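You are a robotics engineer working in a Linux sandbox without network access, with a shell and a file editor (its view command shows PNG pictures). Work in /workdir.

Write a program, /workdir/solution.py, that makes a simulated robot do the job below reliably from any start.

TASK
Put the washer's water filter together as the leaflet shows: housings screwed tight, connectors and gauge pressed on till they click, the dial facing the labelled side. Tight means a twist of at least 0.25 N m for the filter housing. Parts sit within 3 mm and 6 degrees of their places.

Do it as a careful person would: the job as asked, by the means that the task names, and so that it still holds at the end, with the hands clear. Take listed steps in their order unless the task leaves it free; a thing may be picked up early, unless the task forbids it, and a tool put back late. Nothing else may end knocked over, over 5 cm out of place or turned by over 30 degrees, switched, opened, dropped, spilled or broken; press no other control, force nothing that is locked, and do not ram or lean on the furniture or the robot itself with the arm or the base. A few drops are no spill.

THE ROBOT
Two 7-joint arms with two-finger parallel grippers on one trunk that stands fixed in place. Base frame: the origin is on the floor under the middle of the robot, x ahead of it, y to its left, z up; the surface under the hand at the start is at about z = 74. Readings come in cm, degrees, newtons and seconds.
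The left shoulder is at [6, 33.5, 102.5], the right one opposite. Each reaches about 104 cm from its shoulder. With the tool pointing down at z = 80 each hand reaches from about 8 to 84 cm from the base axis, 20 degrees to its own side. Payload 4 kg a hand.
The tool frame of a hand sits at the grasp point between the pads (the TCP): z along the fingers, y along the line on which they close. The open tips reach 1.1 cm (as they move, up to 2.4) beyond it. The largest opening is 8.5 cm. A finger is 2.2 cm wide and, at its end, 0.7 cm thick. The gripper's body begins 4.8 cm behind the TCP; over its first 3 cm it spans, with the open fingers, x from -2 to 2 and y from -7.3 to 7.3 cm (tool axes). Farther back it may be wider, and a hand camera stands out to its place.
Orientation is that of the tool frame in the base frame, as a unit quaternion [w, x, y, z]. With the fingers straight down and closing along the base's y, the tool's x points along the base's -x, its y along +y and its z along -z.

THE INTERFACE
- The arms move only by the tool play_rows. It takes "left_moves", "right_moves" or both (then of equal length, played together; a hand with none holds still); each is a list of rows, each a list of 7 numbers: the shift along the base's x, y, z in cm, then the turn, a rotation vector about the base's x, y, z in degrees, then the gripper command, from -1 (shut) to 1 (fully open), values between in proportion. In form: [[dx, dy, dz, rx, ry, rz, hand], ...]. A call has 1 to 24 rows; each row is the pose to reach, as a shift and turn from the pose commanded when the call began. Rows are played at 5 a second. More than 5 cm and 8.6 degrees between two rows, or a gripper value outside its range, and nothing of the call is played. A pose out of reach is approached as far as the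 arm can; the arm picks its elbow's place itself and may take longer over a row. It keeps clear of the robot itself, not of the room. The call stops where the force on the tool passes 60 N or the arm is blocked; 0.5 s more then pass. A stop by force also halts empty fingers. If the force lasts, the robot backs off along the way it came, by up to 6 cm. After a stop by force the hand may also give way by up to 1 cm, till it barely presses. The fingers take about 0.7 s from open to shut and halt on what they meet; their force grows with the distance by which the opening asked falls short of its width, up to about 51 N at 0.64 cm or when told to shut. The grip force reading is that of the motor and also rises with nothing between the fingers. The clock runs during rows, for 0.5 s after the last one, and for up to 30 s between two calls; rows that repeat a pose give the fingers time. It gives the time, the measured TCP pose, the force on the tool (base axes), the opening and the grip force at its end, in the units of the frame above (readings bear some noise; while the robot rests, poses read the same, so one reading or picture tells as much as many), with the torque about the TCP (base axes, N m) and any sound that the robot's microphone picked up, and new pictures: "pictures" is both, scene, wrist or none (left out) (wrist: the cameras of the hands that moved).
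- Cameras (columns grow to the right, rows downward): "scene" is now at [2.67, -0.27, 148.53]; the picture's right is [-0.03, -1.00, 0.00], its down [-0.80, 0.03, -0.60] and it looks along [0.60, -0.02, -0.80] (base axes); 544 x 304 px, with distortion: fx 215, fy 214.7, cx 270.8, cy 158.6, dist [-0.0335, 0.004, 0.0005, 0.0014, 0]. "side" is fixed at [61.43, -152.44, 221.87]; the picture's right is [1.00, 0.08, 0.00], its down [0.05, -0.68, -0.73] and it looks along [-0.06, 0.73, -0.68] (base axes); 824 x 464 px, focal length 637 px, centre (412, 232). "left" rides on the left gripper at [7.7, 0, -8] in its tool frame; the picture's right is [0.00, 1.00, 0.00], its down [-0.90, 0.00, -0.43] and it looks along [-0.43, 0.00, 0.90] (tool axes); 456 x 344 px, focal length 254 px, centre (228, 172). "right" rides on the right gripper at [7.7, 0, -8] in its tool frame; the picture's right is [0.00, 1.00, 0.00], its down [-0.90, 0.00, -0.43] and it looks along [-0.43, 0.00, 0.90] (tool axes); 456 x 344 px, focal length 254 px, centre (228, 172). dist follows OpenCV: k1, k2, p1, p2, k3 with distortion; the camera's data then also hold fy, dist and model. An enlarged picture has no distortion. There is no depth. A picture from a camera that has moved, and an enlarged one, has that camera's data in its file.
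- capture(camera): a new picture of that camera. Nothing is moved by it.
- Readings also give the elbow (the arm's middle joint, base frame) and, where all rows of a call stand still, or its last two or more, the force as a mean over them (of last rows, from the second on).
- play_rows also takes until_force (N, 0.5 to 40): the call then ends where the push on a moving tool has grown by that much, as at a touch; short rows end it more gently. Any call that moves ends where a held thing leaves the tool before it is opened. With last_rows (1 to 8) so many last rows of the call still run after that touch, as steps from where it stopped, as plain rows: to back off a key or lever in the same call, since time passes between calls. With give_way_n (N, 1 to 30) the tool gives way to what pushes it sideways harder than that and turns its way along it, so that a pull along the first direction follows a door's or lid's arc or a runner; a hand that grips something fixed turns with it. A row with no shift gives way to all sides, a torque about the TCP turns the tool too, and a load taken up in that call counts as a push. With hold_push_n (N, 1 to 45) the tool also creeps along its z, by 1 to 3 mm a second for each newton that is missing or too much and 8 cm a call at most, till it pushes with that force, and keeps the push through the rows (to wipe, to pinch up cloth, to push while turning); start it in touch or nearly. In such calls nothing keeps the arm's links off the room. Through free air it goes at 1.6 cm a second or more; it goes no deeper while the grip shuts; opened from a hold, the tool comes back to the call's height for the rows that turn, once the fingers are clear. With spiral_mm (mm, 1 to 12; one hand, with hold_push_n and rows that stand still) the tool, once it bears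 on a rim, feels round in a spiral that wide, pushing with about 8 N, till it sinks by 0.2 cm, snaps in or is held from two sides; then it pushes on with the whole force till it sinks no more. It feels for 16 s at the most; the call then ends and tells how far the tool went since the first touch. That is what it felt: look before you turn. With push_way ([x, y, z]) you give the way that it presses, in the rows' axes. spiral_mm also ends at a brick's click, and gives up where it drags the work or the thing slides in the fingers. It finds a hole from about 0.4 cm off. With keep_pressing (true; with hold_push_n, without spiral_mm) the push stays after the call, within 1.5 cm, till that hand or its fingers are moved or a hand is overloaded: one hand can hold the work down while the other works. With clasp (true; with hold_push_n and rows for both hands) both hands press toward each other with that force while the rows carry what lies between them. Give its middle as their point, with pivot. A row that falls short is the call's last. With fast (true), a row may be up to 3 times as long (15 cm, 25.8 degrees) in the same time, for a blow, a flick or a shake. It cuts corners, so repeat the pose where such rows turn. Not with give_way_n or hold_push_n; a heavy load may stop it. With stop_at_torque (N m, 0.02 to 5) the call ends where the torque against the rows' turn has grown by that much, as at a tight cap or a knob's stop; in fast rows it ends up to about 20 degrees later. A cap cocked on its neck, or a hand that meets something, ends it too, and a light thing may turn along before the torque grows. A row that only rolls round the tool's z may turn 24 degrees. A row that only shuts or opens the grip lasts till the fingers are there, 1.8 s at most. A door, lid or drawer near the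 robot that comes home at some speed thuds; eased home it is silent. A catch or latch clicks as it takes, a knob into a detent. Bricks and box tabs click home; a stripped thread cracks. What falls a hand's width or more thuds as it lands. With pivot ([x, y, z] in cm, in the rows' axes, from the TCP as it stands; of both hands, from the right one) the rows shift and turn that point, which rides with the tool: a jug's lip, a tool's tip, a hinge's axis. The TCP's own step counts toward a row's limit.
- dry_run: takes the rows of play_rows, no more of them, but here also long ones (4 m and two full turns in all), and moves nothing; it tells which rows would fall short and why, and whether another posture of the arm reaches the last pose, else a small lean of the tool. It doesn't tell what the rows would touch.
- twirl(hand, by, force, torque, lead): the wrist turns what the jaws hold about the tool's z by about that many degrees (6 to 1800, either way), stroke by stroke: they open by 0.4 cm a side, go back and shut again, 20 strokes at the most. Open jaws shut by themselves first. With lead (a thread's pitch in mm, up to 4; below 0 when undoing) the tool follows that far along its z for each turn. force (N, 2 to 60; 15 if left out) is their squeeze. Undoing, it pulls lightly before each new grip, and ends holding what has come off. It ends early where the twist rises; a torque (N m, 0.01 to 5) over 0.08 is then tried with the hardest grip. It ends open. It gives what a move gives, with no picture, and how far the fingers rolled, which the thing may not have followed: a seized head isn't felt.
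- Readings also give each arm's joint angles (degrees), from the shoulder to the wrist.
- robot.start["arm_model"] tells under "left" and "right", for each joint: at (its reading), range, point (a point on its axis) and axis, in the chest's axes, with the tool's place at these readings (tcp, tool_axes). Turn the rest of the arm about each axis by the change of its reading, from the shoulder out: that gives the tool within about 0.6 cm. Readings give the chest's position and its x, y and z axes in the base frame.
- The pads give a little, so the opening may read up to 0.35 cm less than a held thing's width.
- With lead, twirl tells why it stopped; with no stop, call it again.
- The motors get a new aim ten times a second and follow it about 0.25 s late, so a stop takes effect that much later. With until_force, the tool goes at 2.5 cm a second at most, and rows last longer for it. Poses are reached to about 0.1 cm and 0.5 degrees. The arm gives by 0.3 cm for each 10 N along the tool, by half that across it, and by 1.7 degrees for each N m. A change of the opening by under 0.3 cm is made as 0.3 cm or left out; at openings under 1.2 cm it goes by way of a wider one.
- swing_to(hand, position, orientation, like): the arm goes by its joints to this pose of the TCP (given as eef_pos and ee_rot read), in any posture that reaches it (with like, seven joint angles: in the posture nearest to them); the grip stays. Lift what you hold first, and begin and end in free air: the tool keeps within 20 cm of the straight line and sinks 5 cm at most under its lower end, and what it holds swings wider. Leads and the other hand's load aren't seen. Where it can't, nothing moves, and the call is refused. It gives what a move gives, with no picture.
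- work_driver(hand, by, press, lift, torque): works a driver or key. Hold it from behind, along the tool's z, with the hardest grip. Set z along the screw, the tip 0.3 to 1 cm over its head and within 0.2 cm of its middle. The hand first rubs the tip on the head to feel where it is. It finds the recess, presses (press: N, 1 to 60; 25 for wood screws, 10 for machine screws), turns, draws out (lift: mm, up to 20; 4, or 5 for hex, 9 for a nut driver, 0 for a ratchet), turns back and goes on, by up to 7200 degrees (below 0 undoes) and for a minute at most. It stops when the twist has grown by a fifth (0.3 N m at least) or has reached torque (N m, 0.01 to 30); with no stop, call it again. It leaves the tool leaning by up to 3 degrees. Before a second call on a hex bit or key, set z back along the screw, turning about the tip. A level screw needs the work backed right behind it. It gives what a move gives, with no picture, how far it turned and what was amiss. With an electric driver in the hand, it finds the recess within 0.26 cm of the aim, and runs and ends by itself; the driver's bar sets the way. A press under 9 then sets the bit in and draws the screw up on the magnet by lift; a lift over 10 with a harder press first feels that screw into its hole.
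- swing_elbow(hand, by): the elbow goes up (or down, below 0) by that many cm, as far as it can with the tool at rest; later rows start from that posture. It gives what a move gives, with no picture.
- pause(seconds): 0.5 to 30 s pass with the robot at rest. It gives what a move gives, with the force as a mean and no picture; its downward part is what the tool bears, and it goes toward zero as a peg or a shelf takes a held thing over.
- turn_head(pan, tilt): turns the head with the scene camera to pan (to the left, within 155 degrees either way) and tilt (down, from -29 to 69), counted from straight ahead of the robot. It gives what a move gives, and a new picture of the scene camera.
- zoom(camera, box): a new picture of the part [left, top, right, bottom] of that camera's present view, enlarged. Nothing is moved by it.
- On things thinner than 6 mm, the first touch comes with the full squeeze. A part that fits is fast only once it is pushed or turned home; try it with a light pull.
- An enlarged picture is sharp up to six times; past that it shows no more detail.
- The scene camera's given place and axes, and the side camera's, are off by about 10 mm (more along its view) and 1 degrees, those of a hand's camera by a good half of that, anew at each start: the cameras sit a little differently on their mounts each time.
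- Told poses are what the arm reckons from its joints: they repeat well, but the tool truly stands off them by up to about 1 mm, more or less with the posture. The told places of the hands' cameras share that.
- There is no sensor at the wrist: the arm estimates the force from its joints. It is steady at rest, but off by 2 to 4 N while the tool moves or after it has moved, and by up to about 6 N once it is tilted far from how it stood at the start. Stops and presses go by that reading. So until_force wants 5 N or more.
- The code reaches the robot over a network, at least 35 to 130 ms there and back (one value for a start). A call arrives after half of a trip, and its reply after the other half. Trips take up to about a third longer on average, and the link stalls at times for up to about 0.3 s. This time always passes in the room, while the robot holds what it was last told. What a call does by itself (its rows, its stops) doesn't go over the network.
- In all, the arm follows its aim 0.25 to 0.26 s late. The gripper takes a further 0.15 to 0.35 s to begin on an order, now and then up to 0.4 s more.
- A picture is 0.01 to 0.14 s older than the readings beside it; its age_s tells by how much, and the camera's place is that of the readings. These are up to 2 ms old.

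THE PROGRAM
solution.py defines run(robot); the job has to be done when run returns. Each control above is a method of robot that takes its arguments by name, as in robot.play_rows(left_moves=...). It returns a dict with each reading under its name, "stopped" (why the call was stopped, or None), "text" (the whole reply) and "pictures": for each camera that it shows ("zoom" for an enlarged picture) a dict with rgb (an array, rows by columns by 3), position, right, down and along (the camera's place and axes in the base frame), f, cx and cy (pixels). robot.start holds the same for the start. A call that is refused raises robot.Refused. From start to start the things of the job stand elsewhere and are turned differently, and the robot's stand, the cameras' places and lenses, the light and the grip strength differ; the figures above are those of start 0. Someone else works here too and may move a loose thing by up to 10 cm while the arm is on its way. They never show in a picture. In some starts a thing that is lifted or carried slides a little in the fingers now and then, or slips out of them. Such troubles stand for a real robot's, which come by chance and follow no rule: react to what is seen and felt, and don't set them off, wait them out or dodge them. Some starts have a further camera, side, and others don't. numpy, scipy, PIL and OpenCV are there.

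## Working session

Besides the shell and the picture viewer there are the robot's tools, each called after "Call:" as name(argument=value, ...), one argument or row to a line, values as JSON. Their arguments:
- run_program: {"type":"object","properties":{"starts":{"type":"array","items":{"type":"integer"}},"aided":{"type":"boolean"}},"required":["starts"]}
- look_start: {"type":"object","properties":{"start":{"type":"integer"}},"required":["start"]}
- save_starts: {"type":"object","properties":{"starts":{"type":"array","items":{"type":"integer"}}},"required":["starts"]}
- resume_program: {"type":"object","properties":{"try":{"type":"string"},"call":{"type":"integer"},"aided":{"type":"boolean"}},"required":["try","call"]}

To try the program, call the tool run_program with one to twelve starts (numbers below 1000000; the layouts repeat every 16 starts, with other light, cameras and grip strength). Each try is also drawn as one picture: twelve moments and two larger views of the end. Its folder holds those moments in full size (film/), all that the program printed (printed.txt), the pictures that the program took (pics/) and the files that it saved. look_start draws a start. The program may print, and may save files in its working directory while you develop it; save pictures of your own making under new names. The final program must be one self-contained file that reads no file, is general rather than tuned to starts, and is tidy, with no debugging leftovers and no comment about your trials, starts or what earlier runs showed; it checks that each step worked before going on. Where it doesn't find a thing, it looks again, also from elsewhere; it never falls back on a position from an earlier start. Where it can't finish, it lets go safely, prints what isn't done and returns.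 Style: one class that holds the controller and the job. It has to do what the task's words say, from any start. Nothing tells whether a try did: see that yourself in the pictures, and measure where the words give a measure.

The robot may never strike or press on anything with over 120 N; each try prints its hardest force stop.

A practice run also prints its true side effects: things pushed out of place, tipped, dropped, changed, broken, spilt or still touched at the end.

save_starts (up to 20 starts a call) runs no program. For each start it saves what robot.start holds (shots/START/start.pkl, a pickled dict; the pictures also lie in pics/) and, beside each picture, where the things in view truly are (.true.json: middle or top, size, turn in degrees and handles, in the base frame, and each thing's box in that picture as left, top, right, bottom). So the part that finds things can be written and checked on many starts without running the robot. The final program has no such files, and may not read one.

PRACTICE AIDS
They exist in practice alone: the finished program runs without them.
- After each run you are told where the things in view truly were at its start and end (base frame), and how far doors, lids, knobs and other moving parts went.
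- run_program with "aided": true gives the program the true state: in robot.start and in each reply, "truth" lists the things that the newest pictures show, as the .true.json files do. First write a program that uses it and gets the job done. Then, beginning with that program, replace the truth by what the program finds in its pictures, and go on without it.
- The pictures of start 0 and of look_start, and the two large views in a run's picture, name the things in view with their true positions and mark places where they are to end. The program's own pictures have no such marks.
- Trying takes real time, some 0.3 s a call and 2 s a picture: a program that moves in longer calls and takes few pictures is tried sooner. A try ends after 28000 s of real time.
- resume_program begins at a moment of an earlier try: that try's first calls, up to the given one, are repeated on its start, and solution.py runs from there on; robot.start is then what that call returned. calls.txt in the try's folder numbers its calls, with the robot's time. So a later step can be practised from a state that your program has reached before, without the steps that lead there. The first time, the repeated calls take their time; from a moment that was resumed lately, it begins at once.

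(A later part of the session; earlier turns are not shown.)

```bash
cd /workdir && cat src/d_motion.py src/e_look.py
```

```text
# -------------------------------------------------------------------------------------- job

GAP = .45               # between each open finger and the part
TOUCH = 8.0             # N
PRESS = 45.0            # N
TIGHT = .6              # N m, well over the least that counts as tight
PITCH = 2.5             # mm for each turn of a housing
REGRASP = 15.0          # the effort that setting a part down on the way is worth
HOPS = np.array([(0, 0), (.25, 0), (-.25, 0), (0, .25), (0, -.25), (.5, 0), (-.5, 0)])
GAZES = [(0, 50), (12, 54), (-12, 46)]


class FilterAssembler:
    """Drives the robot and does the job. A step that goes wrong raises RuntimeError."""

    def __init__(self, robot):
        self.robot = robot
        self.state = dict(robot.start)
        self.opening = {hand: FULL_OPENING for hand in SIDES}
        self.mount_error = {camera: np.eye(4) for camera in (*SIDES, 'head')}
        self.table = TABLE
        self.gaze = GAZES[0]
        self.manifold = make_thing('manifold', FIXTURES, MANIFOLD[2], turn('z', np.arange(-12, 13, 3)))
        self.leaflet = make_thing('leaflet', LEAFLET, LEAFLET[0], turn('z', np.arange(-24, 25, 3)))
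        self.parts = parts_in_order()
        self.load = None
        self.clicked = False

    def known(self, but=None):
        return [thing for thing in (self.manifold, self.leaflet, *self.parts)
                if thing.pose is not None and thing is not but]

    # ------------------------------------------------------------------------------ moving

    def call(self, control, **arguments):
        try:
            reply = getattr(self.robot, control)(**arguments)
        except self.robot.Refused as refusal:
            raise RuntimeError(f'{control} was refused: {refusal}') from refusal
        self.state.update(reply)
        self.clicked |= re.search(r'heard:.*(snap|click)', reply['text']) is not None
        if self.load and self.state[f'{self.load.hand}_width'] < self.load.width * .6:
            part, self.load = self.load.part, None
            raise RuntimeError(f'the {part.name} slipped out of the fingers')
        return reply

    def pose(self, hand):
        w, x, y, z = self.state[f'{hand}_ee_rot']
        pose = shift(*self.state[f'{hand}_eef_pos'])
        pose[:3, :3] = Rotation.from_quat([x, y, z, w]).as_matrix()
        return pose

    def joints(self, hand):
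        return np.array(self.state[f'{hand}_joint angles'])

    def play(self, hand, steps, **options):
        """Plays rows of shifts and turns with the present opening; returns why they stopped."""
        command = 2 * self.opening[hand] / FULL_OPENING - 1
        rows = [[*map(float, step), float(command)] for step in steps]
        return self.call('play_rows', **{f'{hand}_moves': rows}, pictures='none', **options)['stopped']

    def move(self, hand, *waypoints):
        """Runs through the waypoints as fast as rows may."""
        rows, last, before = [], self.pose(hand), self.pose(hand)
        for waypoint in waypoints:
            for pose in line(before, waypoint, 1 + int(8 * row_share(before, waypoint))):
                if row_share(last, pose) > 1:
                    rows.append(before)
                    last = before
                before = pose
        rows.append(before)
        while rows:
            start = self.pose(hand)
            rows[:1] = line(start, rows[0], 1 + int(row_share(start, rows[0]) / 1.02))
            count = next((k for k, row in enumerate(rows[:24]) if length(step_between(start, row)[3:]) > 165), 24)
            stopped = self.play(hand, [step_between(start, row) for row in rows[:count]])
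            if stopped:
                raise RuntimeError(stopped)
            del rows[:count]

    def feel(self, hand, goal, stride=.5):
        """Goes straight toward the goal till it touches twice at one place; gives the distance left."""
        left = np.inf
        for _ in range(5):
            step = step_between(self.pose(hand), goal)
            count = int(np.clip(max(length(step[:3]) / stride, length(step[3:]) / 4), 1, 23)) + 1
            stopped = self.play(hand, np.linspace(0, 1, count + 1)[1:, None] * step, until_force=TOUCH)
            before, left = left, length(goal[:3, 3] - self.pose(hand)[:3, 3])
            if not stopped or left < .4 or left > before - .2:
                break
        return left

    def push_down(self, hand, **manner):
        self.play(hand, np.zeros((15, 6)), hold_push_n=PRESS, push_way=[0, 0, -1], **manner)

    def grip(self, hand, opening):
        self.opening[hand] = float(np.clip(opening, 0, FULL_OPENING))
        self.play(hand, [np.zeros(6)])
        return self.state[f'{hand}_width']

    def reached(self, hand, goal):
        miss = step_between(self.pose(hand), goal)
        return length(miss[:3]) < .5 and length(miss[3:]) < 2

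    def cramped(self, hand, goal):
        """Tells whether the elbow has wandered so far that the arm could not work at the goal."""
        up, out = elbow_axes(hand, wrist_offset(hand, self.pose(hand)))
        elbow = self.state[f'{hand}_elbow'] - shoulder(hand)
        swivel = np.degrees(np.arctan2(elbow @ out, elbow @ up))
        joints = joints_for(hand, goal @ shift(z=np.array([0, 8])), swivel)
        spare = np.minimum(joints - JOINT_LOW, JOINT_HIGH - joints).min()
        return abs(swivel - SWIVEL) > (30 if spare > 10 else 10) or self.joints(hand)[[1, 5]].min() < 0

    def swing(self, hand, goal, spheres):
        """Swings the arm into its planned posture, high over the goal since the tool strays on the way."""
        raised = within_reach(hand, shift(z=np.arange(0, 25, 3)) @ goal)
        wide = spheres + (0, 0, 0, 4)
        room = np.minimum(clearance(raised, wide, self.known()), lowest(raised, wide) - self.table - 3)
        safe = raised[np.minimum(room, 1).argmax()]
        self.move(hand, safe)
        x, y, z, w = Rotation.from_matrix(safe[:3, :3]).as_quat()
        self.call('swing_to', hand=hand, position=safe[:3, 3].tolist(), orientation=[w, x, y, z],
                  like=joints_for(hand, safe).tolist())

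    def route(self, hand, goal, spheres):
        """The lowest way over everything to a pose above the goal, found by blending the joints."""
        start, things = self.pose(hand), self.known()
        if row_share(start, goal) < 1:
            return [start]
        middle = pose_for(hand, np.linspace(*joints_for(hand, np.stack([start, goal])), 30))
        at_ends = np.repeat(np.minimum(clearance(np.stack([start, goal]), spheres, things), 1.5), 8)
        best = None
        for level in self.table + np.arange(9.5, 34, 2):
            high = within_reach(hand, shift(z=np.maximum(level - lowest(middle, spheres), 0)) @ middle)
            ramps = np.array(line(start, high[0], 8) + line(goal, high[-1], 8))
            room = min(clearance(high, spheres, things).min() - 2.2,
                       (clearance(ramps, spheres, things) - at_ends + .3).min())
            if best is None or room > best[0] + .1:
                best = room, high
            if room >= 0:
                break
        if best[0] < -1.7:
            raise RuntimeError(f'the {hand} hand has no free way')
        return best[1]

    def travel(self, hand, goal, opening=None):
        """Takes the hand through free air to the goal, setting the opening on the way."""
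        for other in SIDES.keys() - {hand}:
            if self.pose(other)[1, 3] * SIDES[other] < 55 and goal[1, 3] * SIDES[hand] < 58:
                self.park(other)
        spheres = hand_spheres(self.state[f'{hand}_width'])
        if opening is not None:
            self.opening[hand] = min(opening, FULL_OPENING)
            spheres = np.vstack([spheres, hand_spheres(self.opening[hand])])
        if self.load and self.load.hand == hand:
            points = apply(np.linalg.inv(self.load.pose), self.load.part.points[::6])
            spheres = np.vstack([spheres, np.insert(points, 3, 0, -1)])
        for again in (False, True):
            way = self.route(hand, goal, spheres)
            self.move(hand, *way)
            if again or self.cramped(hand, goal) or not self.reached(hand, way[-1]):
                self.swing(hand, way[-1], spheres)
            self.move(hand, way[-1], goal)
            if self.reached(hand, goal):
                return
        raise RuntimeError(f'the {hand} arm falls short')

    def park(self, hand):
        goal = shift(36, 60 * SIDES[hand], 104) @ pointing_down(100 * SIDES[hand])
        if row_share(self.pose(hand), goal) > .5:
            self.travel(hand, goal)

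    # ----------------------------------------------------------------------------- looking

    def look(self, hand):
        """A view of the hand's camera, with the fingers masked."""
        picture = self.call('capture', camera=hand)['pictures'][hand]
        own = [SimpleNamespace(pieces=fingers(self.state[f'{hand}_width']), pose=self.pose(hand))]
        carried = [SimpleNamespace(pieces=self.load.part.pieces, pose=self.load_pose())] if self.load else []
        view = make_view(picture, camera_pose(picture) @ self.mount_error[hand], own + carried + self.known())
        view.hidden = cover(view, own)
        return view

    def look_from(self, hand, point, yaw, lean, distance):
        """A view of the point; the yaw is mirrored for the right hand."""
        camera_at = -LENS[:3, 3] - distance * LENS[:3, 2]
        goal = shift(*point) @ pointing_down(yaw * SIDES[hand], lean) @ shift(*camera_at)
        self.travel(hand, within_reach(hand, goal, 4), FULL_OPENING)
        self.call('pause', seconds=.5)
        return self.look(hand)

    def overview(self):
        """A sharp view of the whole table and one that takes in the leaflet, by the head camera."""
        for hand in SIDES:
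            self.park(hand)
        whole = self.call('turn_head', pan=self.gaze[0], tilt=self.gaze[1])['pictures']['scene']
        boxes = [(left, top, left + .63, top + .355) for top in (-.26, .075) for left in (-.9, -.315, .27)]
        views = []
        for box in (*boxes, (-.7, -.55, .7, .24)):
            box = np.reshape(box, (2, 2)) * whole['f'] + (whole['cx'], whole['cy'])
            box = box.clip(0, whole['rgb'].shape[1::-1]).ravel().tolist()
            picture = self.call('zoom', camera='scene', box=box)['pictures']['zoom']
            views.append(make_view(picture, camera_pose(picture) @ self.mount_error['head'], self.known()))
        return mosaic(views[:-1]), views[-1]

    def find(self, view, wanted, expected=None, least=LIKENESS):
        """The likeliest pose of a resting thing in the view, or None."""
        leads = [(pixel, self.table) for pixel in blobs(view, wanted, self.known())]
        if expected is not None:
            leads.insert(0, (project(view, place(expected, wanted.key.middle)), lowest(expected, wanted.points)))
        keys, best = place(wanted.rests, wanted.key.middle), (least, None)
        for pixel, level in leads:
            for span in (wanted.key.size / 2 + 1, wanted.key.size / 4 + .5):
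                poses = shift(*(on_level(view, pixel, level + keys[:, 2:]) - keys).T) @ wanted.rests
                likeness, pose = search(view, wanted.pieces, poses, span)
                pixel = project(view, place(pose, wanted.key.middle))
            if likeness > least * .7:
                merit, pose = self.refine(view, wanted, pose)
                merit -= .05 * misses_at(wanted, pose)
                if expected is not None and length(place(pose - expected, wanted.middle)) < 1.5:
                    merit += .15
                if merit > best[0]:
                    best = merit, pose
            if best[0] > SURE_LIKENESS:
                break
        return best[1]

    def settle(self, view, wanted, pose):
        """Slides a pose along its line of sight till it rests on the table or a fixture; also gives the gap to those."""
        levels = self.table + np.arange(0, 6, .15)
        poses = np.array([set_on(view, wanted, pose, level) for level in levels])
        gaps = clearance(poses, wanted.points, [] if self.manifold.pose is None else [self.manifold])
        k = np.argmax(gaps > -.2)
        return set_on(view, wanted, pose, levels[k] - (min(gaps[k], 0) if k else 0)), gaps[k]

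    def refine(self, view, wanted, pose):
        """The rating and exact pose of a thing that is roughly known; by a fixture, it may lean on it."""
        for widest in (max(.4, wanted.key.size / 12), .3):
            pose, gap = self.settle(view, wanted, pose)
            pose = fit(view, wanted.pieces, pose, shift(*place(pose, wanted.middle)), (1, 1, .02, .2, .2, 10), widest)
        best = rating(view, wanted.pieces, pose), pose
        if gap < .8:
            frame = shift(*place(pose, wanted.middle))
            tilted = frame @ leanings((15, 30, 45), 8) @ np.linalg.inv(frame) @ pose
            for guess in (pose, search(view, wanted.pieces, tilted, 1)[1]):
                askew = fit(view, wanted.pieces, guess, frame, (1, 1, .4, 15, 15, 15))
                askew = self.settle(view, wanted, askew)[0]
                likeness = rating(view, wanted.pieces, askew) - .03
                if likeness > best[0]:
                    best = likeness, askew
        return best

    def posts(self):
        """The spigots and ports, whose colours the parts share."""
        return SimpleNamespace(pieces=MANIFOLD[6:], pose=self.manifold.pose)

    def spot_parts(self, view):
        """Looks for the parts whose places are unknown; the plainly seen ones then mask what they hide."""
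        view = masked(view, [self.posts(), *(part for part in self.parts if part.pose is not None)])
        for least in (SURE_LIKENESS, LIKENESS):
            for part in self.parts:
                if part.pose is None:
                    part.pose = self.find(view, part, least=least)
                    view = view if part.pose is None else masked(view, [part])
        for kind in ('ring', 'housing'):
            alike = [part for part in self.parts if part.kind == kind and not part.seated]
            poses = sorted((part.pose for part in alike), key=lambda pose: np.inf if pose is None else -pose[1, 3])
            for part, pose in zip(alike, poses):
                part.pose = pose

    def take_stock(self, table_view, leaflet_view):
        """Finds the leaflet and every loose part anew."""
        for loose in (self.leaflet, *(part for part in self.parts if not part.seated)):
            loose.pose = None
        self.leaflet.pose = self.find(leaflet_view, self.leaflet)
        self.spot_parts(table_view)

    def search_for(self, part):
        """Looks for a lost part with the head, then with the hands all over the table."""
        self.take_stock(*self.overview())
        for hand, side in SIDES.items():
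            for x, y, yaw in ((45, 8, 170), (62, 10, 170), (76, 8, 60), (78, 34, 20), (60, 40, 100), (42, 36, 170)):
                if part.pose is None:
                    self.spot_parts(self.look_from(hand, (x, y * side, self.table), yaw, 0, 38))
        if part.pose is None:
            raise RuntimeError(f'the {part.name} is not to be seen')

    def sight_manifold(self, view, pose):
        """The manifold's pose as this camera would have it, from one that is right within a few mm."""
        frame = shift(*on_level(view, view.centre, self.table + 3))
        pose = fit(view, MANIFOLD[2:], pose, frame, (1, 1, 1, .5, .05, .5), .7)
        return fit(view, FIXTURES, pose, frame, np.ones(6), .35)

    def calibrate_hand(self, hand):
        """Finds how the hand's camera really sits, from views of the manifold; gives the manifold's pose."""
        views, sightings, manifold = [], {}, self.manifold.pose
        for y, yaw, lean in ((13, 178, 0), (-3, 100, -20), (9, 20, 0)):
            self.mount_error[hand] = np.eye(4)
            views.append(self.look_from(hand, place(manifold, (0, y * SIDES[hand] - 2, 3)), yaw, lean, 27))
        error, told = np.eye(4), [view.camera for view in views]
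        for k in 2 * list(range(len(views))):
            views[k].camera = told[k] @ error
            if k not in sightings:
                heights = np.zeros(1) if sightings else np.arange(-2.5, 2.6, .5)
                manifold = search(views[k], MANIFOLD, shift(z=heights) @ manifold, 3.5)[1]
            sightings[k] = told[k], told[k] @ np.linalg.inv(views[k].camera) @ self.sight_manifold(views[k], manifold)
            error, manifold, misfit = calibrate(list(sightings.values()))
        if misfit > .25:
            raise RuntimeError(f'the views of the {hand} camera do not agree')
        self.mount_error[hand] = error
        return manifold

    def survey(self):
        """Finds the manifold, sets all cameras right by it, and takes stock of the table."""
        self.manifold.pose = None
        for hand in SIDES:
            if self.cramped(hand, self.pose(hand)):
                self.swing(hand, self.pose(hand), hand_spheres(FULL_OPENING))
        views = self.overview()
        rough = self.find(views[0], self.manifold)
        if rough is None:
            raise RuntimeError('the manifold is not to be seen')
        self.manifold.pose = rough
        self.take_stock(*views)
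        self.manifold.pose = line(*(self.calibrate_hand(hand) for hand in ('right', 'left')), 2)[0]
        self.table = self.manifold.pose[2, 3]
        correction = self.manifold.pose @ np.linalg.inv(self.sight_manifold(views[0], rough))
        self.mount_error['head'] = (self.mount_error['head'] @ np.linalg.inv(views[0].camera)
                                    @ correction @ views[0].camera)
        for view in views:
            view.camera = correction @ view.camera
        self.take_stock(*views)

    def locate(self, hand, part):
        """Measures a resting part anew from close by; its pose becomes None if it has gone."""
        view = self.look(hand)
        expected, part.pose = part.pose, None
        others = [other for other in self.parts if other.pose is not None]
        hiding = in_front_of(view, others, place(expected, part.middle))
        part.pose = self.find(masked(view, [self.posts(), *hiding]), part, expected)

    def load_pose(self):
        return self.pose(self.load.hand) @ np.linalg.inv(self.load.pose)

    def measure_load(self):
        """Sees how the load sits in the fingers: as it was taken, or else slid down or swung. Gives the view."""
        view, tool, pieces = self.look(self.load.hand), self.pose(self.load.hand), self.load.part.pieces
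        taken, grip = self.load_pose(), tool[:3, 3]
        guesses = [(0, fit(view, pieces, taken, line_of_sight(view, grip), (.1, .1, .01, 1, .2, .2), .2))]
        for slid in shift(z=-np.arange(.4, 2.5, .4)) @ taken:
            guesses.append((.06, fit(view, pieces, slid, shift(*grip), (.02, .02, .3, .5, .5, .2), .25)))
        for slid in shift(z=-np.array([0, .7, 1.4])) @ tool:
            swung = search(view, pieces, slid @ turn('y', np.arange(-42, 43, 6)) @ np.linalg.inv(tool) @ taken, .4)[1]
            guesses.append((.25, fit(view, pieces, swung, tool, (.3, .05, .3, .3, 5, .3), .25)))
        marks = [edge_marks(view, pieces, pose) for _, pose in guesses]
        merits = [np.sum(seen - .45) / max(map(len, marks)) - doubt for seen, (doubt, _) in zip(marks, guesses)]
        self.load.pose = np.linalg.inv(guesses[np.argmax(merits)][1]) @ tool
        return view

    def seat_seen(self, view, part):
        """The part's seat as it shows in a hand's view, which spares the camera's small errors."""
        carried = SimpleNamespace(pieces=part.pieces, pose=self.load_pose())
        view = masked(view, [carried, *(other for other in self.parts if other.pose is not None)])
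        pieces = [piece for piece in MANIFOLD[3:] if abs(piece.middle[1] - part.seat[1, 3]) < 1]
        frame = line_of_sight(view, place(self.manifold.pose, pieces[-1].middle))
        return fit(view, pieces, self.manifold.pose, frame, (.07, .07, .01, .01, .01, .01), .2) @ part.seat

    def look_at_seat(self, part):
        """A view of the part's seat from the labelled side."""
        middle = place(self.manifold.pose @ part.seat, part.middle)
        return self.look_from(self.hand_for(part), middle, 0, 20, 21 if part.kind == 'gauge' else 26)

    def inspect(self, view, part):
        """The part's pose if the view shows it in or just over its seat, or else None."""
        seat = self.manifold.pose @ part.seat
        beside = [other for other in self.parts if other.pose is not None and abs(other.pose[1, 3] - seat[1, 3]) > 1]
        boss = [SimpleNamespace(pieces=[post(2.2, 1.6, 1.65, None)], pose=seat)] * (part.kind == 'ring')
        view = masked(view, in_front_of(view, beside, seat[:3, 3]) + boss)
        guesses = shift(z=np.arange(0, 1.7, .4))[:, None] @ seat @ (SPINS if part.kind == 'gauge' else SPINS[:1])
        fits = [fit(view, part.pieces, guess, shift(*guess[:3, 3]), (.08, .08, .15, 1, 1, 10), .25)
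                for guess in guesses.reshape(-1, 4, 4)]
        pose = max(fits, key=lambda pose: agreement(view, part.pieces, pose) - pose[2, 3] / 20)
        return pose if rating(view, part.pieces, pose) > LIKENESS + .04 else None
```

```bash
cd /workdir && cat src/f_plan.py src/g_job.py src/x_dev.py
```

```text
    # ---------------------------------------------------------------------------- planning

    def effort(self, hand, part, hold, poses):
        """How awkward a hold is at each of the part's poses; infinite where the hand can't do it."""
        tools, things = poses @ hold.pose, self.known(part)
        spheres = np.vstack([hand_spheres(hold.width + 2 * GAP), hand_spheres(hold.width)])
        efforts = np.full(tools.shape[:-2], np.inf)
        able = lowest(tools, spheres) > self.table + .02
        tools = tools[able]
        way = np.stack([tools, tools @ shift(z=-2), tools @ shift(z=-5), shift(z=3) @ tools, standoff(hand, tools)])
        spare = slack(hand, way[[0, 2, 3, 4]]).min(0)
        room = np.where(spare > 0, 1.0, 0.0)
        for station in way:
            room[room > .02] = np.minimum(room[room > .02], clearance(station[room > .02], spheres, things))
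        across = np.maximum(-25 - wrist_offset(hand, tools)[:, 1] * SIDES[hand], 0)
        awkward = (np.maximum(25 - spare, 0) ** 2 / 40 + 14 * (1 - room) ** 2 + (180 - tilt(tools)) / 15
                   + across / 5 + 4 * (clearance(tools, SIGHT_LINE, things) < 0))
        efforts[able] = np.where(room > .02, awkward, np.inf)
        return efforts

    def efforts(self, part, poses, spins):
        """The effort of the best spin, for each pose, hand and hold."""
        table = [[self.effort(hand, part, hold, poses[:, None] @ spins).min(1) for hold in part.holds] for hand in SIDES]
        return np.moveaxis(table, 2, 0) + [hold.cost for hold in part.holds]

    def best_spin(self, hand, part, hold, poses):
        """The one of the part's poses that suits the hold and the arm's present posture best."""
        way = np.abs(joints_for(hand, poses @ hold.pose) - self.joints(hand)).max(1)
        efforts = self.effort(hand, part, hold, poses) + way / 60
        if np.isinf(efforts.min()):
            raise RuntimeError(f'the {hand} hand has no room with the {part.name}')
        return poses[efforts.argmin()]

    def free_places(self, part):
        """Places on the bare table, those near the part's seat first."""
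        x, y = np.meshgrid(np.arange(40, 66, 5), np.arange(-42, 43, 7))
        places = shift(x.ravel(), y.ravel(), self.table)
        ball = np.array([[0, 0, 1, part.half_sides.max() + 1]])
        places = places[clearance(places, ball, self.known(part)) > 2]
        return places[np.argsort(length(places[:, :3, 3] - place(self.manifold.pose, part.seat[:3, 3])))]

    def seat_for_planning(self, part):
        return self.manifold.pose @ shift(z=part.entry - part.seat[2, 3] if part.kind == 'ring' else 0) @ part.seat

    def plan(self, part, only_aside=False):
        """The hand and hold for the part's next move, and where to set it down if it can't go straight to its seat.

        Gives None if no hand can take it.
        """
        here = self.efforts(part, part.pose[None], part.spins)[0]
        if np.isinf(here.min()):
            return None
        seat = self.seat_for_planning(part)
        onward = self.efforts(part, seat[None], SPINS)
        onward[:, :, [not hold.final for hold in part.holds]] = np.inf
        goals, places = [None], self.free_places(part)
        stages = [(places[:12], SPINS)] * part.stands + [((places[:8:2, None] @ part.lying).reshape(-1, 4, 4), part.spins)]
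        for count, (poses, spins) in enumerate(stages, 1):
            if (here + onward)[int(only_aside):].min(initial=np.inf) < count * (REGRASP + 8) + 4 or not len(poses):
                break
            there = self.efforts(part, poses, spins)
            detour = length(poses[:, :3, 3] - part.pose[:3, 3]) + length(poses[:, :3, 3] - seat[:3, 3])
            rest = (there + onward.min(0)).min(axis=(1, 2)) + REGRASP + detour / 25
            onward, goals = np.concatenate([onward, there + rest[:, None, None]]), goals + list(poses)
        totals = here + onward
        if only_aside:
            totals[0] = np.inf
        if np.isinf(totals.min()):
            return None
        goal, hand, hold = np.unravel_index(totals.argmin(), totals.shape)
        return list(SIDES)[hand], part.holds[hold], goals[goal]

    def ways_out(self, part):
        """The straight shifts that bring a part into the open without its meeting anything, shortest first."""
        others, ways = self.known(part), []
        snug = min(clearance(part.pose, part.points[::3], others), 0) - .35
        for direction in (self.manifold.pose @ SPINS[::2])[:, :3, 0]:
            steps = np.arange(1, 37)[:, None] * direction
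            poses = shift(*steps.T) @ part.pose
            gaps = clearance(poses, part.points[::3], others)
            free = np.logical_and.accumulate((gaps > snug) & in_work_area(place(poses, part.middle)))
            open_ = free & (gaps > 2.5) & (length(steps) > 2.5)
            if open_.any():
                ways.append((0, steps[open_.argmax()]))
            elif free.sum() > 3:
                ways.append((40, steps[np.where(free, gaps + length(steps) / 50, -9).argmax()]))
        return [way for _, way in sorted(ways, key=lambda way: way[0] + length(way[1]))]

    def push_along(self, part, spots, way):
        """The hand, first pose and shift of the longest push by the shut fingers along the way from any of the spots."""
        tips = make_hold(0, 0, 0, 0)
        turns = (leanings((14, 28, 45), 12)[:, None] @ SPINS[::2]).reshape(-1, 4, 4)
        starts = (shift(*spots.T)[:, None] @ shift(z=.02 * tilt(turns)) @ turns).reshape(-1, 4, 4)
        efforts, push = np.array([self.effort(hand, None, tips, starts) for hand in SIDES]), (None, None, np.zeros(3))
        for step in np.linspace(0, way, 2 + int(length(way) / 2))[1:]:
            for hand, worst in zip(SIDES, efforts):
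                able = np.isfinite(worst)
                worst[able] = np.maximum(worst[able], self.effort(hand, part, tips, shift(*step) @ starts[able]))
            if np.isfinite(efforts.min()):
                hand, k = np.unravel_index(efforts.argmin(), efforts.shape)
                push = list(SIDES)[hand], starts[k] @ tips.pose, step
        return push

    def plan_push(self, part):
        """A push that takes the part out of a tight spot, or else as far as may be."""
        middle = place(part.pose, part.middle)
        points, pushes = apply(part.pose, part.points) - middle, []
        heights = UP * (points[:, 2].min() * np.array([[1], [.3]]) + .6)
        for way in self.ways_out(part):
            ahead, aside = unit(way), np.cross(unit(way), UP)
            behind = middle + ahead * ((points @ ahead).min() - 1.9)
            for off in (0, .7 * (points @ aside).max() + .6, .7 * (points @ aside).min() - .6):
                pushes.append(self.push_along(part, behind + off * aside + heights, way + ahead))
                if length(pushes[-1][2]) > length(way):
                    return pushes[-1]
        if not any(length(push[2]) > 3 for push in pushes):
            raise RuntimeError(f'no hand can get at the {part.name}')
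        return max(pushes, key=lambda push: length(push[2]))

    # ---------------------------------------------------------------------------- handling

    def hand_for(self, part):
        """The hand on the side of the part's seat."""
        return 'left' if place(self.manifold.pose, part.seat[:3, 3])[1] > 0 else 'right'

    def take(self, hand, part, hold, grasp):
        """Goes down to the grasp from its standoff and shuts the fingers on the part."""
        if part.kind == 'ring':     # its wall is held only if the tips stand on what it lies on
            self.feel(hand, grasp @ shift(z=-1))
            left = self.feel(hand, grasp @ shift(z=.22), .2)
        else:
            self.move(hand, grasp @ shift(z=-5.5))
            left = self.feel(hand, grasp)
        if left > .45:
            raise RuntimeError(f'the {hand} hand met something on its way to the {part.name}')
        if abs(self.grip(hand, 0) - hold.width) > .4:
            raise RuntimeError(f'the {hand} hand missed the {part.name}')
        in_part = hold.pose @ np.linalg.inv(grasp) @ self.pose(hand)
        self.load, part.pose = SimpleNamespace(hand=hand, part=part, pose=in_part, width=hold.width), None

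    def pick(self, hand, part, hold):
        """Takes the part after a close look at it; gives False if it was not where it had been."""
        grasp = self.best_spin(hand, part, hold, part.pose @ part.spins) @ hold.pose
        self.travel(hand, standoff(hand, grasp), hold.width + 2 * GAP)
        before = place(part.pose, part.middle)
        self.locate(hand, part)
        if (part.pose is None or length(place(part.pose, part.middle) - before) > 1.5
                or np.isinf(self.effort(hand, part, hold, part.pose @ part.spins).min())):
            return False
        grasp = self.best_spin(hand, part, hold, part.pose @ part.spins) @ hold.pose
        if row_share(self.pose(hand), standoff(hand, grasp)) > 1.5:
            self.travel(hand, standoff(hand, grasp))
        part.misses.append(part.pose)
        self.take(hand, part, hold, grasp)
        part.misses.clear()
        self.clicked = False
        self.move(hand, shift(z=2.5) @ self.pose(hand))
        return True

    def push_clear(self, part):
        """Pushes a part that can't be gripped where it lies toward a place where it can."""
        hand, start, way = self.plan_push(part)
        self.travel(hand, standoff(hand, start), 0)
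        if self.feel(hand, start) < .8:
            self.feel(hand, shift(*way) @ start, 1)
            part.pose = shift(*(self.pose(hand) - start)[:3, 3]) @ part.pose
            self.move(hand, shift(*-.7 * unit(way)) @ self.pose(hand))
        self.draw_back(hand)
        self.locate(hand, part)

    def take_in_seat(self, part, hold, poses):
        """Takes hold of a part that stands in its seat; gives the hand."""
        hand = self.hand_for(part)
        grasp = self.best_spin(hand, part, hold, poses) @ hold.pose
        self.travel(hand, standoff(hand, grasp), hold.width + 2 * GAP)
        self.take(hand, part, hold, grasp)
        return hand

    def open_hand(self, hand):
        narrow = self.load is not None and self.load.part.kind == 'ring'
        if self.load:
            self.load.part.pose, self.load = self.load_pose(), None
        self.grip(hand, self.state[f'{hand}_width'] + (.55 if narrow else 2 * GAP))

    def draw_back(self, hand):
        self.move(hand, self.pose(hand) @ shift(z=-4), standoff(hand, self.pose(hand)))

    def let_go(self):
        hand = self.load.hand
        self.open_hand(hand)
        self.draw_back(hand)

    def put_down(self, poses):
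        """Sets the load on the table in the handiest of the poses."""
        hand, part = self.load.hand, self.load.part
        goal = self.best_spin(hand, part, self.load, poses)
        self.travel(hand, shift(z=2.5) @ goal @ self.load.pose)
        self.measure_load()
        self.move(hand, shift(z=1) @ goal @ self.load.pose)
        self.feel(hand, shift(z=-.15) @ goal @ self.load.pose, .25)
        self.let_go()

    def put_in(self):
        """Lowers the load into its seat till it rests there."""
        hand, part = self.load.hand, self.load.part
        planned = self.seat_for_planning(part)
        spin = np.linalg.inv(planned) @ self.best_spin(hand, part, self.load, planned @ SPINS)
        above, rest = (shift(z=height - part.seat[2, 3]) for height in (part.entry + 1, part.rest))
        self.travel(hand, shift(z=.5) @ above @ self.manifold.pose @ part.seat @ spin @ self.load.pose)
        for _ in range(2):
            tool = self.seat_seen(self.measure_load(), part) @ spin @ self.load.pose
            self.move(hand, above @ tool)
            if self.lower(hand, part, rest @ tool):
                return
            self.move(hand, shift(z=.5) @ above @ tool)
        raise RuntimeError(f'the {part.name} does not go in')

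    def lower(self, hand, part, goal):
        """Lowers the load by feel, trying a little to each side if it lands on a rim; tells whether it went in."""
        if part.kind == 'ring':
            return self.feel(hand, goal) < 1.5
        for ahead, aside in HOPS:
            target = shift(*ahead * np.cross(goal[:3, 1], UP) + aside * goal[:3, 1] - .15 * UP) @ goal
            self.move(hand, shift(z=(self.pose(hand) - target)[2, 3]) @ target)
            if part.kind == 'housing':
                self.feel(hand, shift(z=1.2) @ target)
            if self.feel(hand, target, .25) < min(part.entry - part.rest - .4, 1.4):
                return True
            self.move(hand, shift(z=.5) @ self.pose(hand))
        return False

    # --------------------------------------------------------------------------- fastening

    def screw_on(self, hand, part):
        """Screws the housing down till it stands up to the twist twice running."""
        self.open_hand(hand)
        foot = place(self.manifold.pose, (0, part.seat[1, 3], part.rest))
        self.move(hand, shift(*foot) @ turn('z', heading(self.pose(hand))) @ part.holds[0].pose)
        for angle, torque in [(1200, TIGHT)] + [(200, TIGHT)] * 3 + [(200, .6 * TIGHT)] * 2:
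            reply = self.call('twirl', hand=hand, by=angle, force=25, torque=torque, lead=PITCH)
            if reply['stopped'] and 'twist' not in reply['stopped']:
                raise RuntimeError(reply['stopped'])
            if reply['stopped'] and reply['fingers rolled'] < 20:
                return
        raise RuntimeError(f'the {part.name} does not get tight')

    def press_on(self, hand, part):
        """Presses the held connector till it clicks."""
        for manner in ({'spiral_mm': 4}, {'give_way_n': 3}, {'give_way_n': 1.5}):
            if not self.clicked:
                self.push_down(hand, **manner)
        if not self.clicked:
            raise RuntimeError(f'the {part.name} does not click')
        self.open_hand(hand)

    def turn_gauge(self, gauge, yaw):
        """Turns the gauge from the given yaw to none, lifted a little so that it can't latch askew."""
        hold = make_hold(5.3, 0, 1.2, 1.98, at=turn('z', 90))
        ends = shift(*gauge.pose[:3, 3]) @ turn('z', heading(self.manifold.pose) + np.array([[yaw], [0]])) @ FACINGS
        start, end = ends[:, self.effort(self.hand_for(gauge), gauge, hold, ends).sum(0).argmin()]
        hand = self.take_in_seat(gauge, hold, start[None])
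        angle = (self.joints(hand)[6] - joints_for(hand, end @ hold.pose)[6]) * SIDES[hand]
        self.move(hand, *shift(z=.3) @ start @ turn('z', np.linspace(0, angle, 9)[:-1]) @ hold.pose,
                  shift(z=.3) @ end @ hold.pose)
        self.feel(hand, end @ hold.pose)
        self.let_go()

    def press_gauge(self, gauge):
        """Presses on the gauge's top with the shut fingers."""
        hand, hold = self.hand_for(gauge), make_hold(gauge.height, 0, 0, 0, at=turn('z', 90))
        top = self.best_spin(hand, gauge, hold, self.manifold.pose @ gauge.seat @ FACINGS) @ hold.pose
        self.travel(hand, top @ shift(z=-3), 0)
        self.feel(hand, top, .4)
        self.play(hand, np.zeros((10, 6)), hold_push_n=PRESS)
        self.draw_back(hand)

    def set_gauge(self, gauge):
        """Turns the gauge in its port till the dial faces the labelled side, then presses it till it clicks."""
        for looks in range(7):
            view = self.look_at_seat(gauge)
            gauge.pose = self.inspect(view, gauge)
            if gauge.pose is None:
                raise RuntimeError('the gauge is not in its port')
            yaw = (heading(gauge.pose) - heading(self.manifold.pose) + 90) % 180 - 90
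            if abs(yaw) < 45 and dial_marks(view, gauge.pose) < .04:
                yaw += 180
            if abs(yaw) > 7 or not (looks or self.clicked):
                self.turn_gauge(gauge, yaw)
            elif not self.clicked:
                self.press_gauge(gauge)
            else:
                return view
        raise RuntimeError('the gauge is not on as it should be')

    def fasten(self, part):
        """Fastens the part that has been put in its seat, and checks that it is home."""
        if part.kind in ('housing', 'connector') and not self.load:
            self.take_in_seat(part, part.holds[0], part.pose @ SPINS)
        hand = self.load.hand if self.load else None
        if part.kind == 'housing':
            self.screw_on(hand, part)
        elif part.kind == 'connector':
            self.press_on(hand, part)
        elif hand:
            self.open_hand(hand)
        if hand:
            self.draw_back(hand)
        if part.kind == 'gauge':
            view = self.set_gauge(part)
        else:
            view = self.look(hand) if hand else self.look_at_seat(part)
        if not (self.is_home(view, part) or self.is_home(self.look_at_seat(part), part)):
            raise RuntimeError(f'the {part.name} does not sit right')
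        part.pose, part.seated = self.manifold.pose @ part.seat, True

    def is_home(self, view, part):
        pose = self.inspect(view, part)
        return pose is not None and length((pose - self.manifold.pose @ part.seat)[:3, 3]) < .3

    # ---------------------------------------------------------------------------- the steps

    def advance(self, part, only_aside):
        """One move of a part toward its seat, and what fastens it there."""
        if part.pose is None:
            self.search_for(part)
        plan = None if misses_at(part, part.pose) % 3 == 2 else self.plan(part, only_aside)
        if plan is None:
            part.misses.append(part.pose)
            return self.push_clear(part)
        hand, hold, goal = plan
        if not self.pick(hand, part, hold):
            return
        if goal is None:
            self.put_in()
            self.fasten(part)
        else:
            self.put_down(goal @ (SPINS if tilt(goal) < 45 else part.spins))

    def free_hands(self):
        """Sets down what is held, unless it is in its seat, and draws back a hand that is low over the table."""
        if self.load:
            hand, part = self.load.hand, self.load.part
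            if length((self.load_pose() - self.manifold.pose @ part.seat)[:3, 3]) > 1.7:
                self.move(hand, shift(z=2.5) @ self.pose(hand))
                rests = np.array([np.eye(4)] * part.stands + list(part.lying))
                self.put_down((self.free_places(part)[:6, None, None] @ rests[:, None] @ part.spins).reshape(-1, 4, 4))
        for hand in SIDES:
            if self.pose(hand)[2, 3] < self.table + 16:
                self.open_hand(hand)
                self.draw_back(hand)

    def take_up_again(self, part):
        """After a mishap, fastens the part if it is in its seat; else it has to be looked for."""
        self.free_hands()
        part.pose = None
        part.pose = self.inspect(self.look_at_seat(part), part)
        if part.pose is not None and (part.kind in ('housing', 'connector', 'gauge')
                                      or (part.pose - self.manifold.pose @ part.seat)[2, 3] < .3):
            self.fasten(part)

    def hemmed_in(self, part):
        """Tells whether a late part lies where the housings will leave no room for a hand."""
        if part.pose is None or part.kind in ('ring', 'cartridge', 'housing'):
            return False
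        x, y, _ = place(np.linalg.inv(self.manifold.pose) @ part.pose, part.middle)
        return min(np.hypot(x, y - boss) for boss, _ in BOSSES.values()) < 8.5

    def work_on(self, part, only_aside=False):
        """Fits a part, or only moves it out of a tight spot, looking again after each mishap."""
        mishap = False
        for _ in range(16):
            try:
                if mishap:
                    self.take_up_again(part)
                else:
                    self.advance(part, only_aside)
                mishap = False
            except RuntimeError as trouble:
                print(f'Looking again, as {trouble}.')
                mishap = True
            if part.seated or only_aside and not mishap and part.pose is not None and not self.hemmed_in(part):
                return
        if not only_aside:
            raise RuntimeError(f'the {part.name} could not be fitted')

    def prepare(self):
        """Surveys the table, with the head turned another way each time that it fails."""
        for self.gaze in GAZES:
            try:
                return self.survey()
            except RuntimeError as trouble:
                print(f'Looking again, as {trouble}.')
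        raise RuntimeError('the table could not be surveyed')

    def withdraw(self):
        for _ in range(3):
            try:
                self.free_hands()
                for hand in SIDES:
                    self.park(hand)
                return
            except RuntimeError as trouble:
                print(f'The hands are not clear yet, as {trouble}.')

    def run(self):
        try:
            self.prepare()
            for part in filter(self.hemmed_in, self.parts):
                self.work_on(part, only_aside=True)
            for part in self.parts:
                self.work_on(part)
        except RuntimeError as trouble:
            print(f'Stopped, as {trouble}.')
        self.withdraw()
        missing = [part.name for part in self.parts if not part.seated]
        print(f'Not fitted: {", ".join(missing)}.' if missing else 'The filter is put together.')


def run(robot):
    FilterAssembler(robot).run()


# ---- development harness (logging only)
import pickle, time, traceback
np.set_printoptions(precision=2, suppress=True, linewidth=200)
_log = open('log.txt', 'w')
def log(*a):
    _log.write(' '.join(str(x) for x in a) + '\n'); _log.flush()
_print = print
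def print(*a):
    log('PRINT', *a); _print(*a)

class Dev(FilterAssembler):
    recs = []; ncall = 0; truth = None; pic = None; tag = ''
    def t(self): return f"[{self.ncall} t={self.state['time_s']:.0f}]"
    def call(self, control, **k):
        t = self.state['time_s']; self.ncall += 1
        try: r = super().call(control, **k)
        except RuntimeError as e:
            log(self.t(), '   CALLFAIL', control, e, self.state.get('stopped')); raise
        if r.get('truth'): self.truth = r['truth']
        if control == 'capture': self.pic = r['pictures'][k['camera']]
        if control == 'twirl': log(self.t(), '   twirl', k['by'], r['fingers rolled'], r['strokes'], r['stopped'])
        if control == 'swing_to': log(self.t(), '   SWING', round(r['time_s'] - t, 1))
        extra = [l for l in r['text'].split('\n') if any(w in l for w in ('reach', 'heard', 'went since', 'short'))]
        if control != 'twirl' and (r.get('stopped') or extra):
            h = k.get('hand') or ('left' if 'left_moves' in k else 'right')
            log(self.t(), '   STOP', (r.get('stopped') or '').split('; the comm')[0].replace('the force on the tool changed by as much as was asked', 'touch')[11:130], extra, 'z', r[h + '_eef_pos'][2], 'F', r[h + '_force'], 'T', r[h + '_wrist_torque'], {a: b for a, b in k.items() if a in ('hold_push_n', 'position')})
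        return r
    def miss(self, part, pose):
        if pose is None: return 'NONE'
        c = place(pose, part.middle); word = {'ring': 'ring', 'housing': 'housing'}.get(part.kind, part.name)
        ts = [t for t in self.truth or [] if word in t['name']]
        txt = f'at {c} tilt {tilt(pose):.0f}'
        if ts:
            t = min(ts, key=lambda t: length(c - t['centre'])); txt += f" err {c - t['centre']} true tilt {t.get('tilt')}"
        return txt
    def look(self, hand):
        v = super().look(hand); tag, self.tag = self.tag, 'other'
        self.recs.append(dict(tag=tag, call=self.ncall, hand=hand, pic=self.pic, tool=self.pose(hand), width=self.state[hand + '_width'], err=self.mount_error[hand],
                              poses=[t.pose for t in (self.manifold, self.leaflet, *self.parts)], truth=self.truth,
                              load=self.load and (self.parts.index(self.load.part) if False else [p is self.load.part for p in self.parts].index(True), self.load.pose)))
        return v
    def calibrate_hand(self, hand):
        self.tag = 'cal'; M = super().calibrate_hand(hand); log(self.t(), 'cal', hand, step_between(np.eye(4), M), step_between(np.eye(4), self.mount_error[hand])); return M
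    def take_stock(self, *v):
        super().take_stock(*v); log(self.t(), 'stock: leaflet', None if self.leaflet.pose is None else self.leaflet.pose[:3, 3], 'missing', [p.name for p in self.parts if p.pose is None])
    def plan(self, part, *a):
        t0 = time.time(); plan = super().plan(part, *a)
        if plan is None: log(self.t(), 'NOPLAN', part.name, self.miss(part, part.pose)); return None
        hand, hold, goal = plan
        log(self.t(), 'PLAN', part.name, self.miss(part, part.pose)[:40], hand, 'hold', [h is hold for h in part.holds].index(True), 'w', hold.width, 'seat' if goal is None else f'{goal[:3, 3]} tilt {tilt(goal):.0f}', f'{time.time() - t0:.1f}s'); return hand, hold, goal
    def plan_push(self, part):
        t0 = time.time(); hand, a, b = super().plan_push(part)
        log(self.t(), 'PUSH', part.name, self.miss(part, part.pose), hand, a[:3, 3], b, f'lean {180 - tilt(a):.0f} {time.time() - t0:.1f}s'); return hand, a, b
    def locate(self, hand, part):
        self.tag = 'locate ' + part.name; super().locate(hand, part); log(self.t(), ' locate', self.miss(part, part.pose))
    def take(self, hand, part, hold, grasp):
        try: super().take(hand, part, hold, grasp)
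        finally: log(self.t(), ' take w', self.state[hand + '_width'], 'gf', self.state[hand + '_gripper_force'], 'off', step_between(grasp, self.pose(hand)), 'F', self.state[hand + '_force'])
    def measure_load(self):
        self.tag = 'load ' + self.load.part.name; before = self.load_pose(); v = super().measure_load(); now = self.load_pose(); p = self.load.part
        log(self.t(), ' load change', step_between(before, now), self.miss(p, now)[-45:], 'agree', round(agreement(v, p.pieces, now), 2), 'w', self.state[self.load.hand + '_width']); return v
    def seat_seen(self, view, part):
        s = super().seat_seen(view, part); log(self.t(), ' seat', s[:3, 3], (s - self.manifold.pose @ part.seat)[:2, 3]); return s
    def feel(self, hand, goal, *a):
        left = super().feel(hand, goal, *a)
        if left > .25: log(self.t(), ' feel left', round(left, 2))
        return left
    def inspect(self, view, part):
        self.recs[-1]['tag'] = 'inspect ' + part.name; P = super().inspect(view, part)
        log(self.t(), ' inspect', None if P is None else ((P - self.manifold.pose @ part.seat)[:3, 3], round(agreement(view, part.pieces, P), 2)), self.miss(part, P), *(['yaw', round(heading(P), 1), 'dial', dial_marks(view, P)] if part.kind == 'gauge' and P is not None else [])); return P
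    def work_on(self, part, only_aside=False):
        self.troubles = 0; super().work_on(part, only_aside)
    def take_up_again(self, part):
        self.troubles += 1
        if self.troubles > 5: raise ValueError('too many troubles')
        super().take_up_again(part)
def run(robot):
    d = Dev(robot)
    try: d.run()
    except Exception: log(traceback.format_exc()); _print('CRASH')
    log(d.t(), 'end')
    pickle.dump(d.recs, open('recs.pkl', 'wb'))
```

```bash
cd /workdir && cat build.sh tools/rec.py tools/locs.py tools/heads.py tools/ed.py tools/dev.py; ls runs | tail -50; ls bak
```

```text
#!/bin/sh
# build.sh [dev [experiment.py]]
cd /workdir; cat src/[a-w]_*.py > solution.py
if [ "$1" = dev ]; then cat src/x_dev.py $2 >> solution.py; fi
python -m pyflakes solution.py 2>/dev/null; python -c "import ast;ast.parse(open('solution.py').read())"; wc -l solution.py
only='abcdefg'
exec(open('/workdir/tools/dev.py').read())
parts=parts_in_order()
def truth_of(r,part,c):
    word={'ring':'ring','housing':'housing'}.get(part.kind,part.name)
    ts=[t for t in r['truth'] or [] if word in t['name']]
    return min(ts,key=lambda t:length(c-t['centre'])) if ts else None
def recs(pat):
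    for d in sorted(glob.glob('runs/'+pat)):
        if os.path.exists(d+'/recs.pkl'):
            for r in pickle.load(open(d+'/recs.pkl','rb')):
                r['run']=d[5:]; yield r
class Fake(FilterAssembler):
    def __init__(s,r):
        super().__init__(SimpleNamespace(start={}))
        s.r=r; s.mount_error[r['hand']]=r['err']
        for t,p in zip((s.manifold,s.leaflet,*s.parts),r['poses']): t.pose=p
        s.table=s.manifold.pose[2,3]
        s.state[r['hand']+'_width']=r['width']
        if r['load']: s.load=SimpleNamespace(hand=r['hand'],part=s.parts[r['load'][0]],pose=r['load'][1],width=r['width'])
    def call(s,*a,**k): return {'pictures':{s.r['hand']:s.r['pic']}}
    def pose(s,h): return s.r['tool']
def save(ims,cols,scale=1):
    tile([np.ascontiguousarray(i) for i in ims],'/tmp/o.png',cols,scale)
exec(open('/workdir/tools/rec.py').read())
import collections
S=collections.defaultdict(list); t0=time.time(); n=0
for i,r in enumerate(recs(sys.argv[1])):
    if i%2!=int(sys.argv[2]) or not r['tag'].startswith('locate') or r['run'].endswith('021_start9'): continue
    nm=r['tag'].split(' ',1)[1]; f=Fake(r); part=[p for p in f.parts if p.name==nm][0]; E=part.pose
    f.locate(r['hand'],part); P=part.pose; n+=1
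    if P is None: t=truth_of(r,part,place(E,part.middle)); print('NONE',r['run'],r['call'],nm,place(E,part.middle),t and (t['centre'],t['tilt'])); continue
    c=place(P,part.middle); t=truth_of(r,part,c)
    if t is None: print('notruth',r['run'],r['call'],nm,c); continue
    e=c-t['centre']; a=min(abs(tilt(P)-t['tilt']),abs(180-tilt(P)-t['tilt'])); S[part.kind].append(np.r_[length(e[:2]),abs(e[2]),a])
    if length(e)>.3 or a>5: print(r['run'],r['call'],nm,c,e,round(tilt(P)),t['tilt'])
for k in S: print(k,len(S[k]),np.median(S[k],0),np.max(S[k],0))
print((time.time()-t0)/n)
only='abcde'
exec(open('/workdir/tools/dev.py').read())
out=[]
V=pickle.load(open('view/heads.pkl','rb'))
class D(FilterAssembler):
    def refine(self,view,wanted,pose):
        r=super().refine(view,wanted,pose); self.scores.setdefault(wanted.name[:3]+wanted.name[-9:-6],[]).append(round(float(r[0]),2)); return r
F={}
for d in RUNS:
    v,M,truth,err=V[d]; s=shots(d)[7]
    A=D(SimpleNamespace(start={})); A.scores={}
    t1=time.time()
    A.manifold.pose=M
    A.leaflet.pose=A.find(make_view(s,camera_pose(s)@err,A.known()),A.leaflet); t2=time.time()
    A.spot_parts(v); t3=time.time()
    print(d,'times',round(t2-t1,1),round(t3-t2,1),'leaflet',None if A.leaflet.pose is None else step_between(np.eye(4),A.leaflet.pose))
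    res=[]
    for p in A.parts:
        if p.pose is None: res.append(p.name+' MISSING'); continue
        c=apply(p.pose,p.middle[None])[0]
        word={'ring':'ring','housing':'housing'}.get(p.kind,p.name)
        cand=[t for t in truth if word in t['name']]
        if not cand: res.append(p.name+' notruth'); continue
        t=min(cand,key=lambda t:length(c-t['centre']))
        e=c-t['centre']
        if length(e)>.4: res.append(f'{p.name} {e}')
    print('   ',res); print('   ',{k:x for k,x in A.scores.items() if len(x)>1 or x[0]<.7})
    F[d]=[t.pose for t in (A.manifold,A.leaflet,*A.parts)]
    v.hidden[:]=False
    out.append(overlay(v,[(t.pieces,t.pose) for t in A.known()[1:]],1))
pickle.dump(F,open('view/found.pkl','wb'))
tile(out[:6],'view/a.png',2,.6);tile(out[6:],'view/b.png',2,.6)
def edit(p,*pairs):
    p='/workdir/src/'+p; s=open(p).read()
    for a,b in pairs:
        if isinstance(a,tuple): i=s.index(a[0]); j=s.index(a[1],i) if a[1] else len(s); s=s[:i]+b+s[j:]
        else:
            assert s.count(a)==1,(p,a,s.count(a)); s=s.replace(a,b)
    open(p,'w').write(s)
import pickle,sys,glob,time,os
os.chdir('/workdir'); sys.path.insert(0,'/workdir/tools')
from tile import tile
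_src=''.join(open(f).read() for f in sorted(glob.glob('/workdir/src/[a-w]_*.py')) if 'only' not in globals() or os.path.basename(f)[0] in only)
open('/tmp/_src.py','w').write(_src); exec(compile(_src,'/tmp/_src.py','exec'),globals())
np.set_printoptions(precision=2,suppress=True,linewidth=200)
RUNS=sorted(glob.glob('runs/017*'))+['runs/016_start6']
def shots(d): return pickle.load(open(d+'/shots.pkl','rb'))
def overlay(view,items,k=2,box=None):
    im=cv2.resize((view.rgb*np.array([185,170,140])).clip(0,255).astype(np.uint8),None,fx=k,fy=k,interpolation=cv2.INTER_CUBIC)
    h=cv2.resize(view.hidden.astype(np.uint8),im.shape[1::-1],interpolation=cv2.INTER_NEAREST)>0
    im[h,2]=255
    for pieces,pose in items:
        P,n=outline(view,pieces,pose)
        for u in project(view,apply(pose,P)): cv2.circle(im,tuple((((u+.5)*k-.5)*8).astype(int)),6,(255,0,255),-1,cv2.LINE_AA,3)
    if box is not None:
        c,r=box; u,v=(project(view,np.array(c))*k).astype(int); im=cv2.getRectSubPix(im,(r,r),(float(u),float(v)))
    return im
008_start0
009_start0
010_start0
011_start0
012_start0
013_start0
014_start0
015_start4
015_start6
016_start13
016_start2
016_start4
016_start6
017_start16
017_start17
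017_start18
017_start19
017_start20
017_start23
017_start24
017_start25
017_start26
017_start28
017_start29
017_start31
018_start0
018_start1
018_start3
018_start5
019_start0
019_start1
019_start3
019_start5
019_start7
019_start8
020_start8
021_start0
021_start1
021_start10
021_start13
021_start15
021_start2
021_start3
021_start4
021_start5
021_start6
021_start7
021_start9
022_start5
023_start5
021
022a
```

```bash
cd /workdir && time python tools/heads.py 2>&1 | cut -c1-400
```

```text
runs/017_start16 times 0.3 6.8 leaflet [76.59 -3.23 74.37 -0.17 -0.46 10.5 ]
    []
    {'gau': [0.71, 0.71, 0.71, 0.71, 0.55, 0.71, 0.71, 0.71, 0.71, 0.55]}
runs/017_start17 times 0.3 6.8 leaflet [78.86 13.22 74.35 -0.38 -0.51 15.71]
    ['gauge [14.71 14.83  2.35]']
    {'gau': [0.64, 0.64, 0.43, 0.65, 0.64, 0.1, 0.64, 0.43, 0.65]}
runs/017_start18 times 0.3 9.0 leaflet [87.52 -4.24 74.38  0.51 -0.3  -9.97]
    []
    {'strst': [0.62, 0.62, 0.62, 0.62], 'gau': [0.7, 0.42, 0.64, 0.62, 0.7, 0.42, 0.64, 0.62]}
runs/017_start19 times 0.3 3.2 leaflet [81.2   1.01 74.26 -0.17 -0.31  4.57]
    []
    {}
runs/017_start20 times 0.3 10.7 leaflet [79.87 12.1  74.4   0.72 -0.49 -2.16]
    ['gauge [-20.26   5.89   1.95]']
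    {'strst': [0.6, 0.6, 0.6, 0.6, 0.6, 0.6], 'gau': [0.49, 0.57, 0.57, 0.35, 0.54, 0.49, 0.49, 0.57, 0.57, 0.6, 0.53, 0.54, 0.49, 0.48]}
runs/017_start23 times 0.3 2.6 leaflet [84.22 -1.89 74.32 -0.48 -0.32  3.45]
    []
    {}
runs/017_start24 times 0.3 9.0 leaflet [86.13 -6.64 74.3  -0.39 -0.31 -0.96]
    []
    {'gau': [0.64, 0.62, 0.57, 0.59, 0.49, 0.33, 0.64, 0.64, 0.64, 0.62, 0.57, 0.59, 0.49, 0.33, 0.64, 0.64]}
runs/017_start25 times 0.3 4.1 leaflet [86.48  2.09 74.28  0.38 -0.31 -6.96]
    []
    {'gau': [0.62, 0.61, 0.61, 0.75]}
runs/017_start26 times 0.3 7.9 leaflet [87.9   6.03 74.23 -0.16 -0.26  8.08]
    []
    {'gau': [0.68, 0.68, 0.62, 0.61, 0.6, 0.18, 0.68, 0.68, 0.68, 0.62, 0.61, 0.6, 0.18, 0.51, 0.68]}
runs/017_start28 times 0.3 7.5 leaflet [81.4  -1.72 74.2  -0.09 -0.41 -1.87]
    []
    {'gau': [0.69, 0.36, 0.54, 0.54, 0.52, 0.69, 0.69, 0.36, 0.54, 0.54, 0.52, 0.69]}
runs/017_start29 times 0.3 9.0 leaflet [85.82  2.45 74.24  0.12 -0.16 -2.05]
    ['gauge [-9.62 17.33  2.14]']
    {'gau': [0.59, 0.64, 0.63, 0.58, 0.17, 0.24, 0.54, 0.59, 0.59, 0.64, 0.63, 0.58, 0.17, 0.24, 0.54, 0.59]}
runs/017_start31 times 0.3 7.8 leaflet [88.27 -5.95 74.28 -0.38 -0.32  7.07]
    []
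    {'sedcar': [0.43, 0.89], 'gau': [0.67, 0.67, 0.64, 0.64, 0.61, 0.67, 0.67, 0.64, 0.64, 0.61]}
runs/016_start6 times 0.3 2.8 leaflet [81.76  0.84 74.23  0.17 -0.41 -0.08]
    []
    {}
real	1m35.297s
user	1m34.899s
sys	0m0.597s
```

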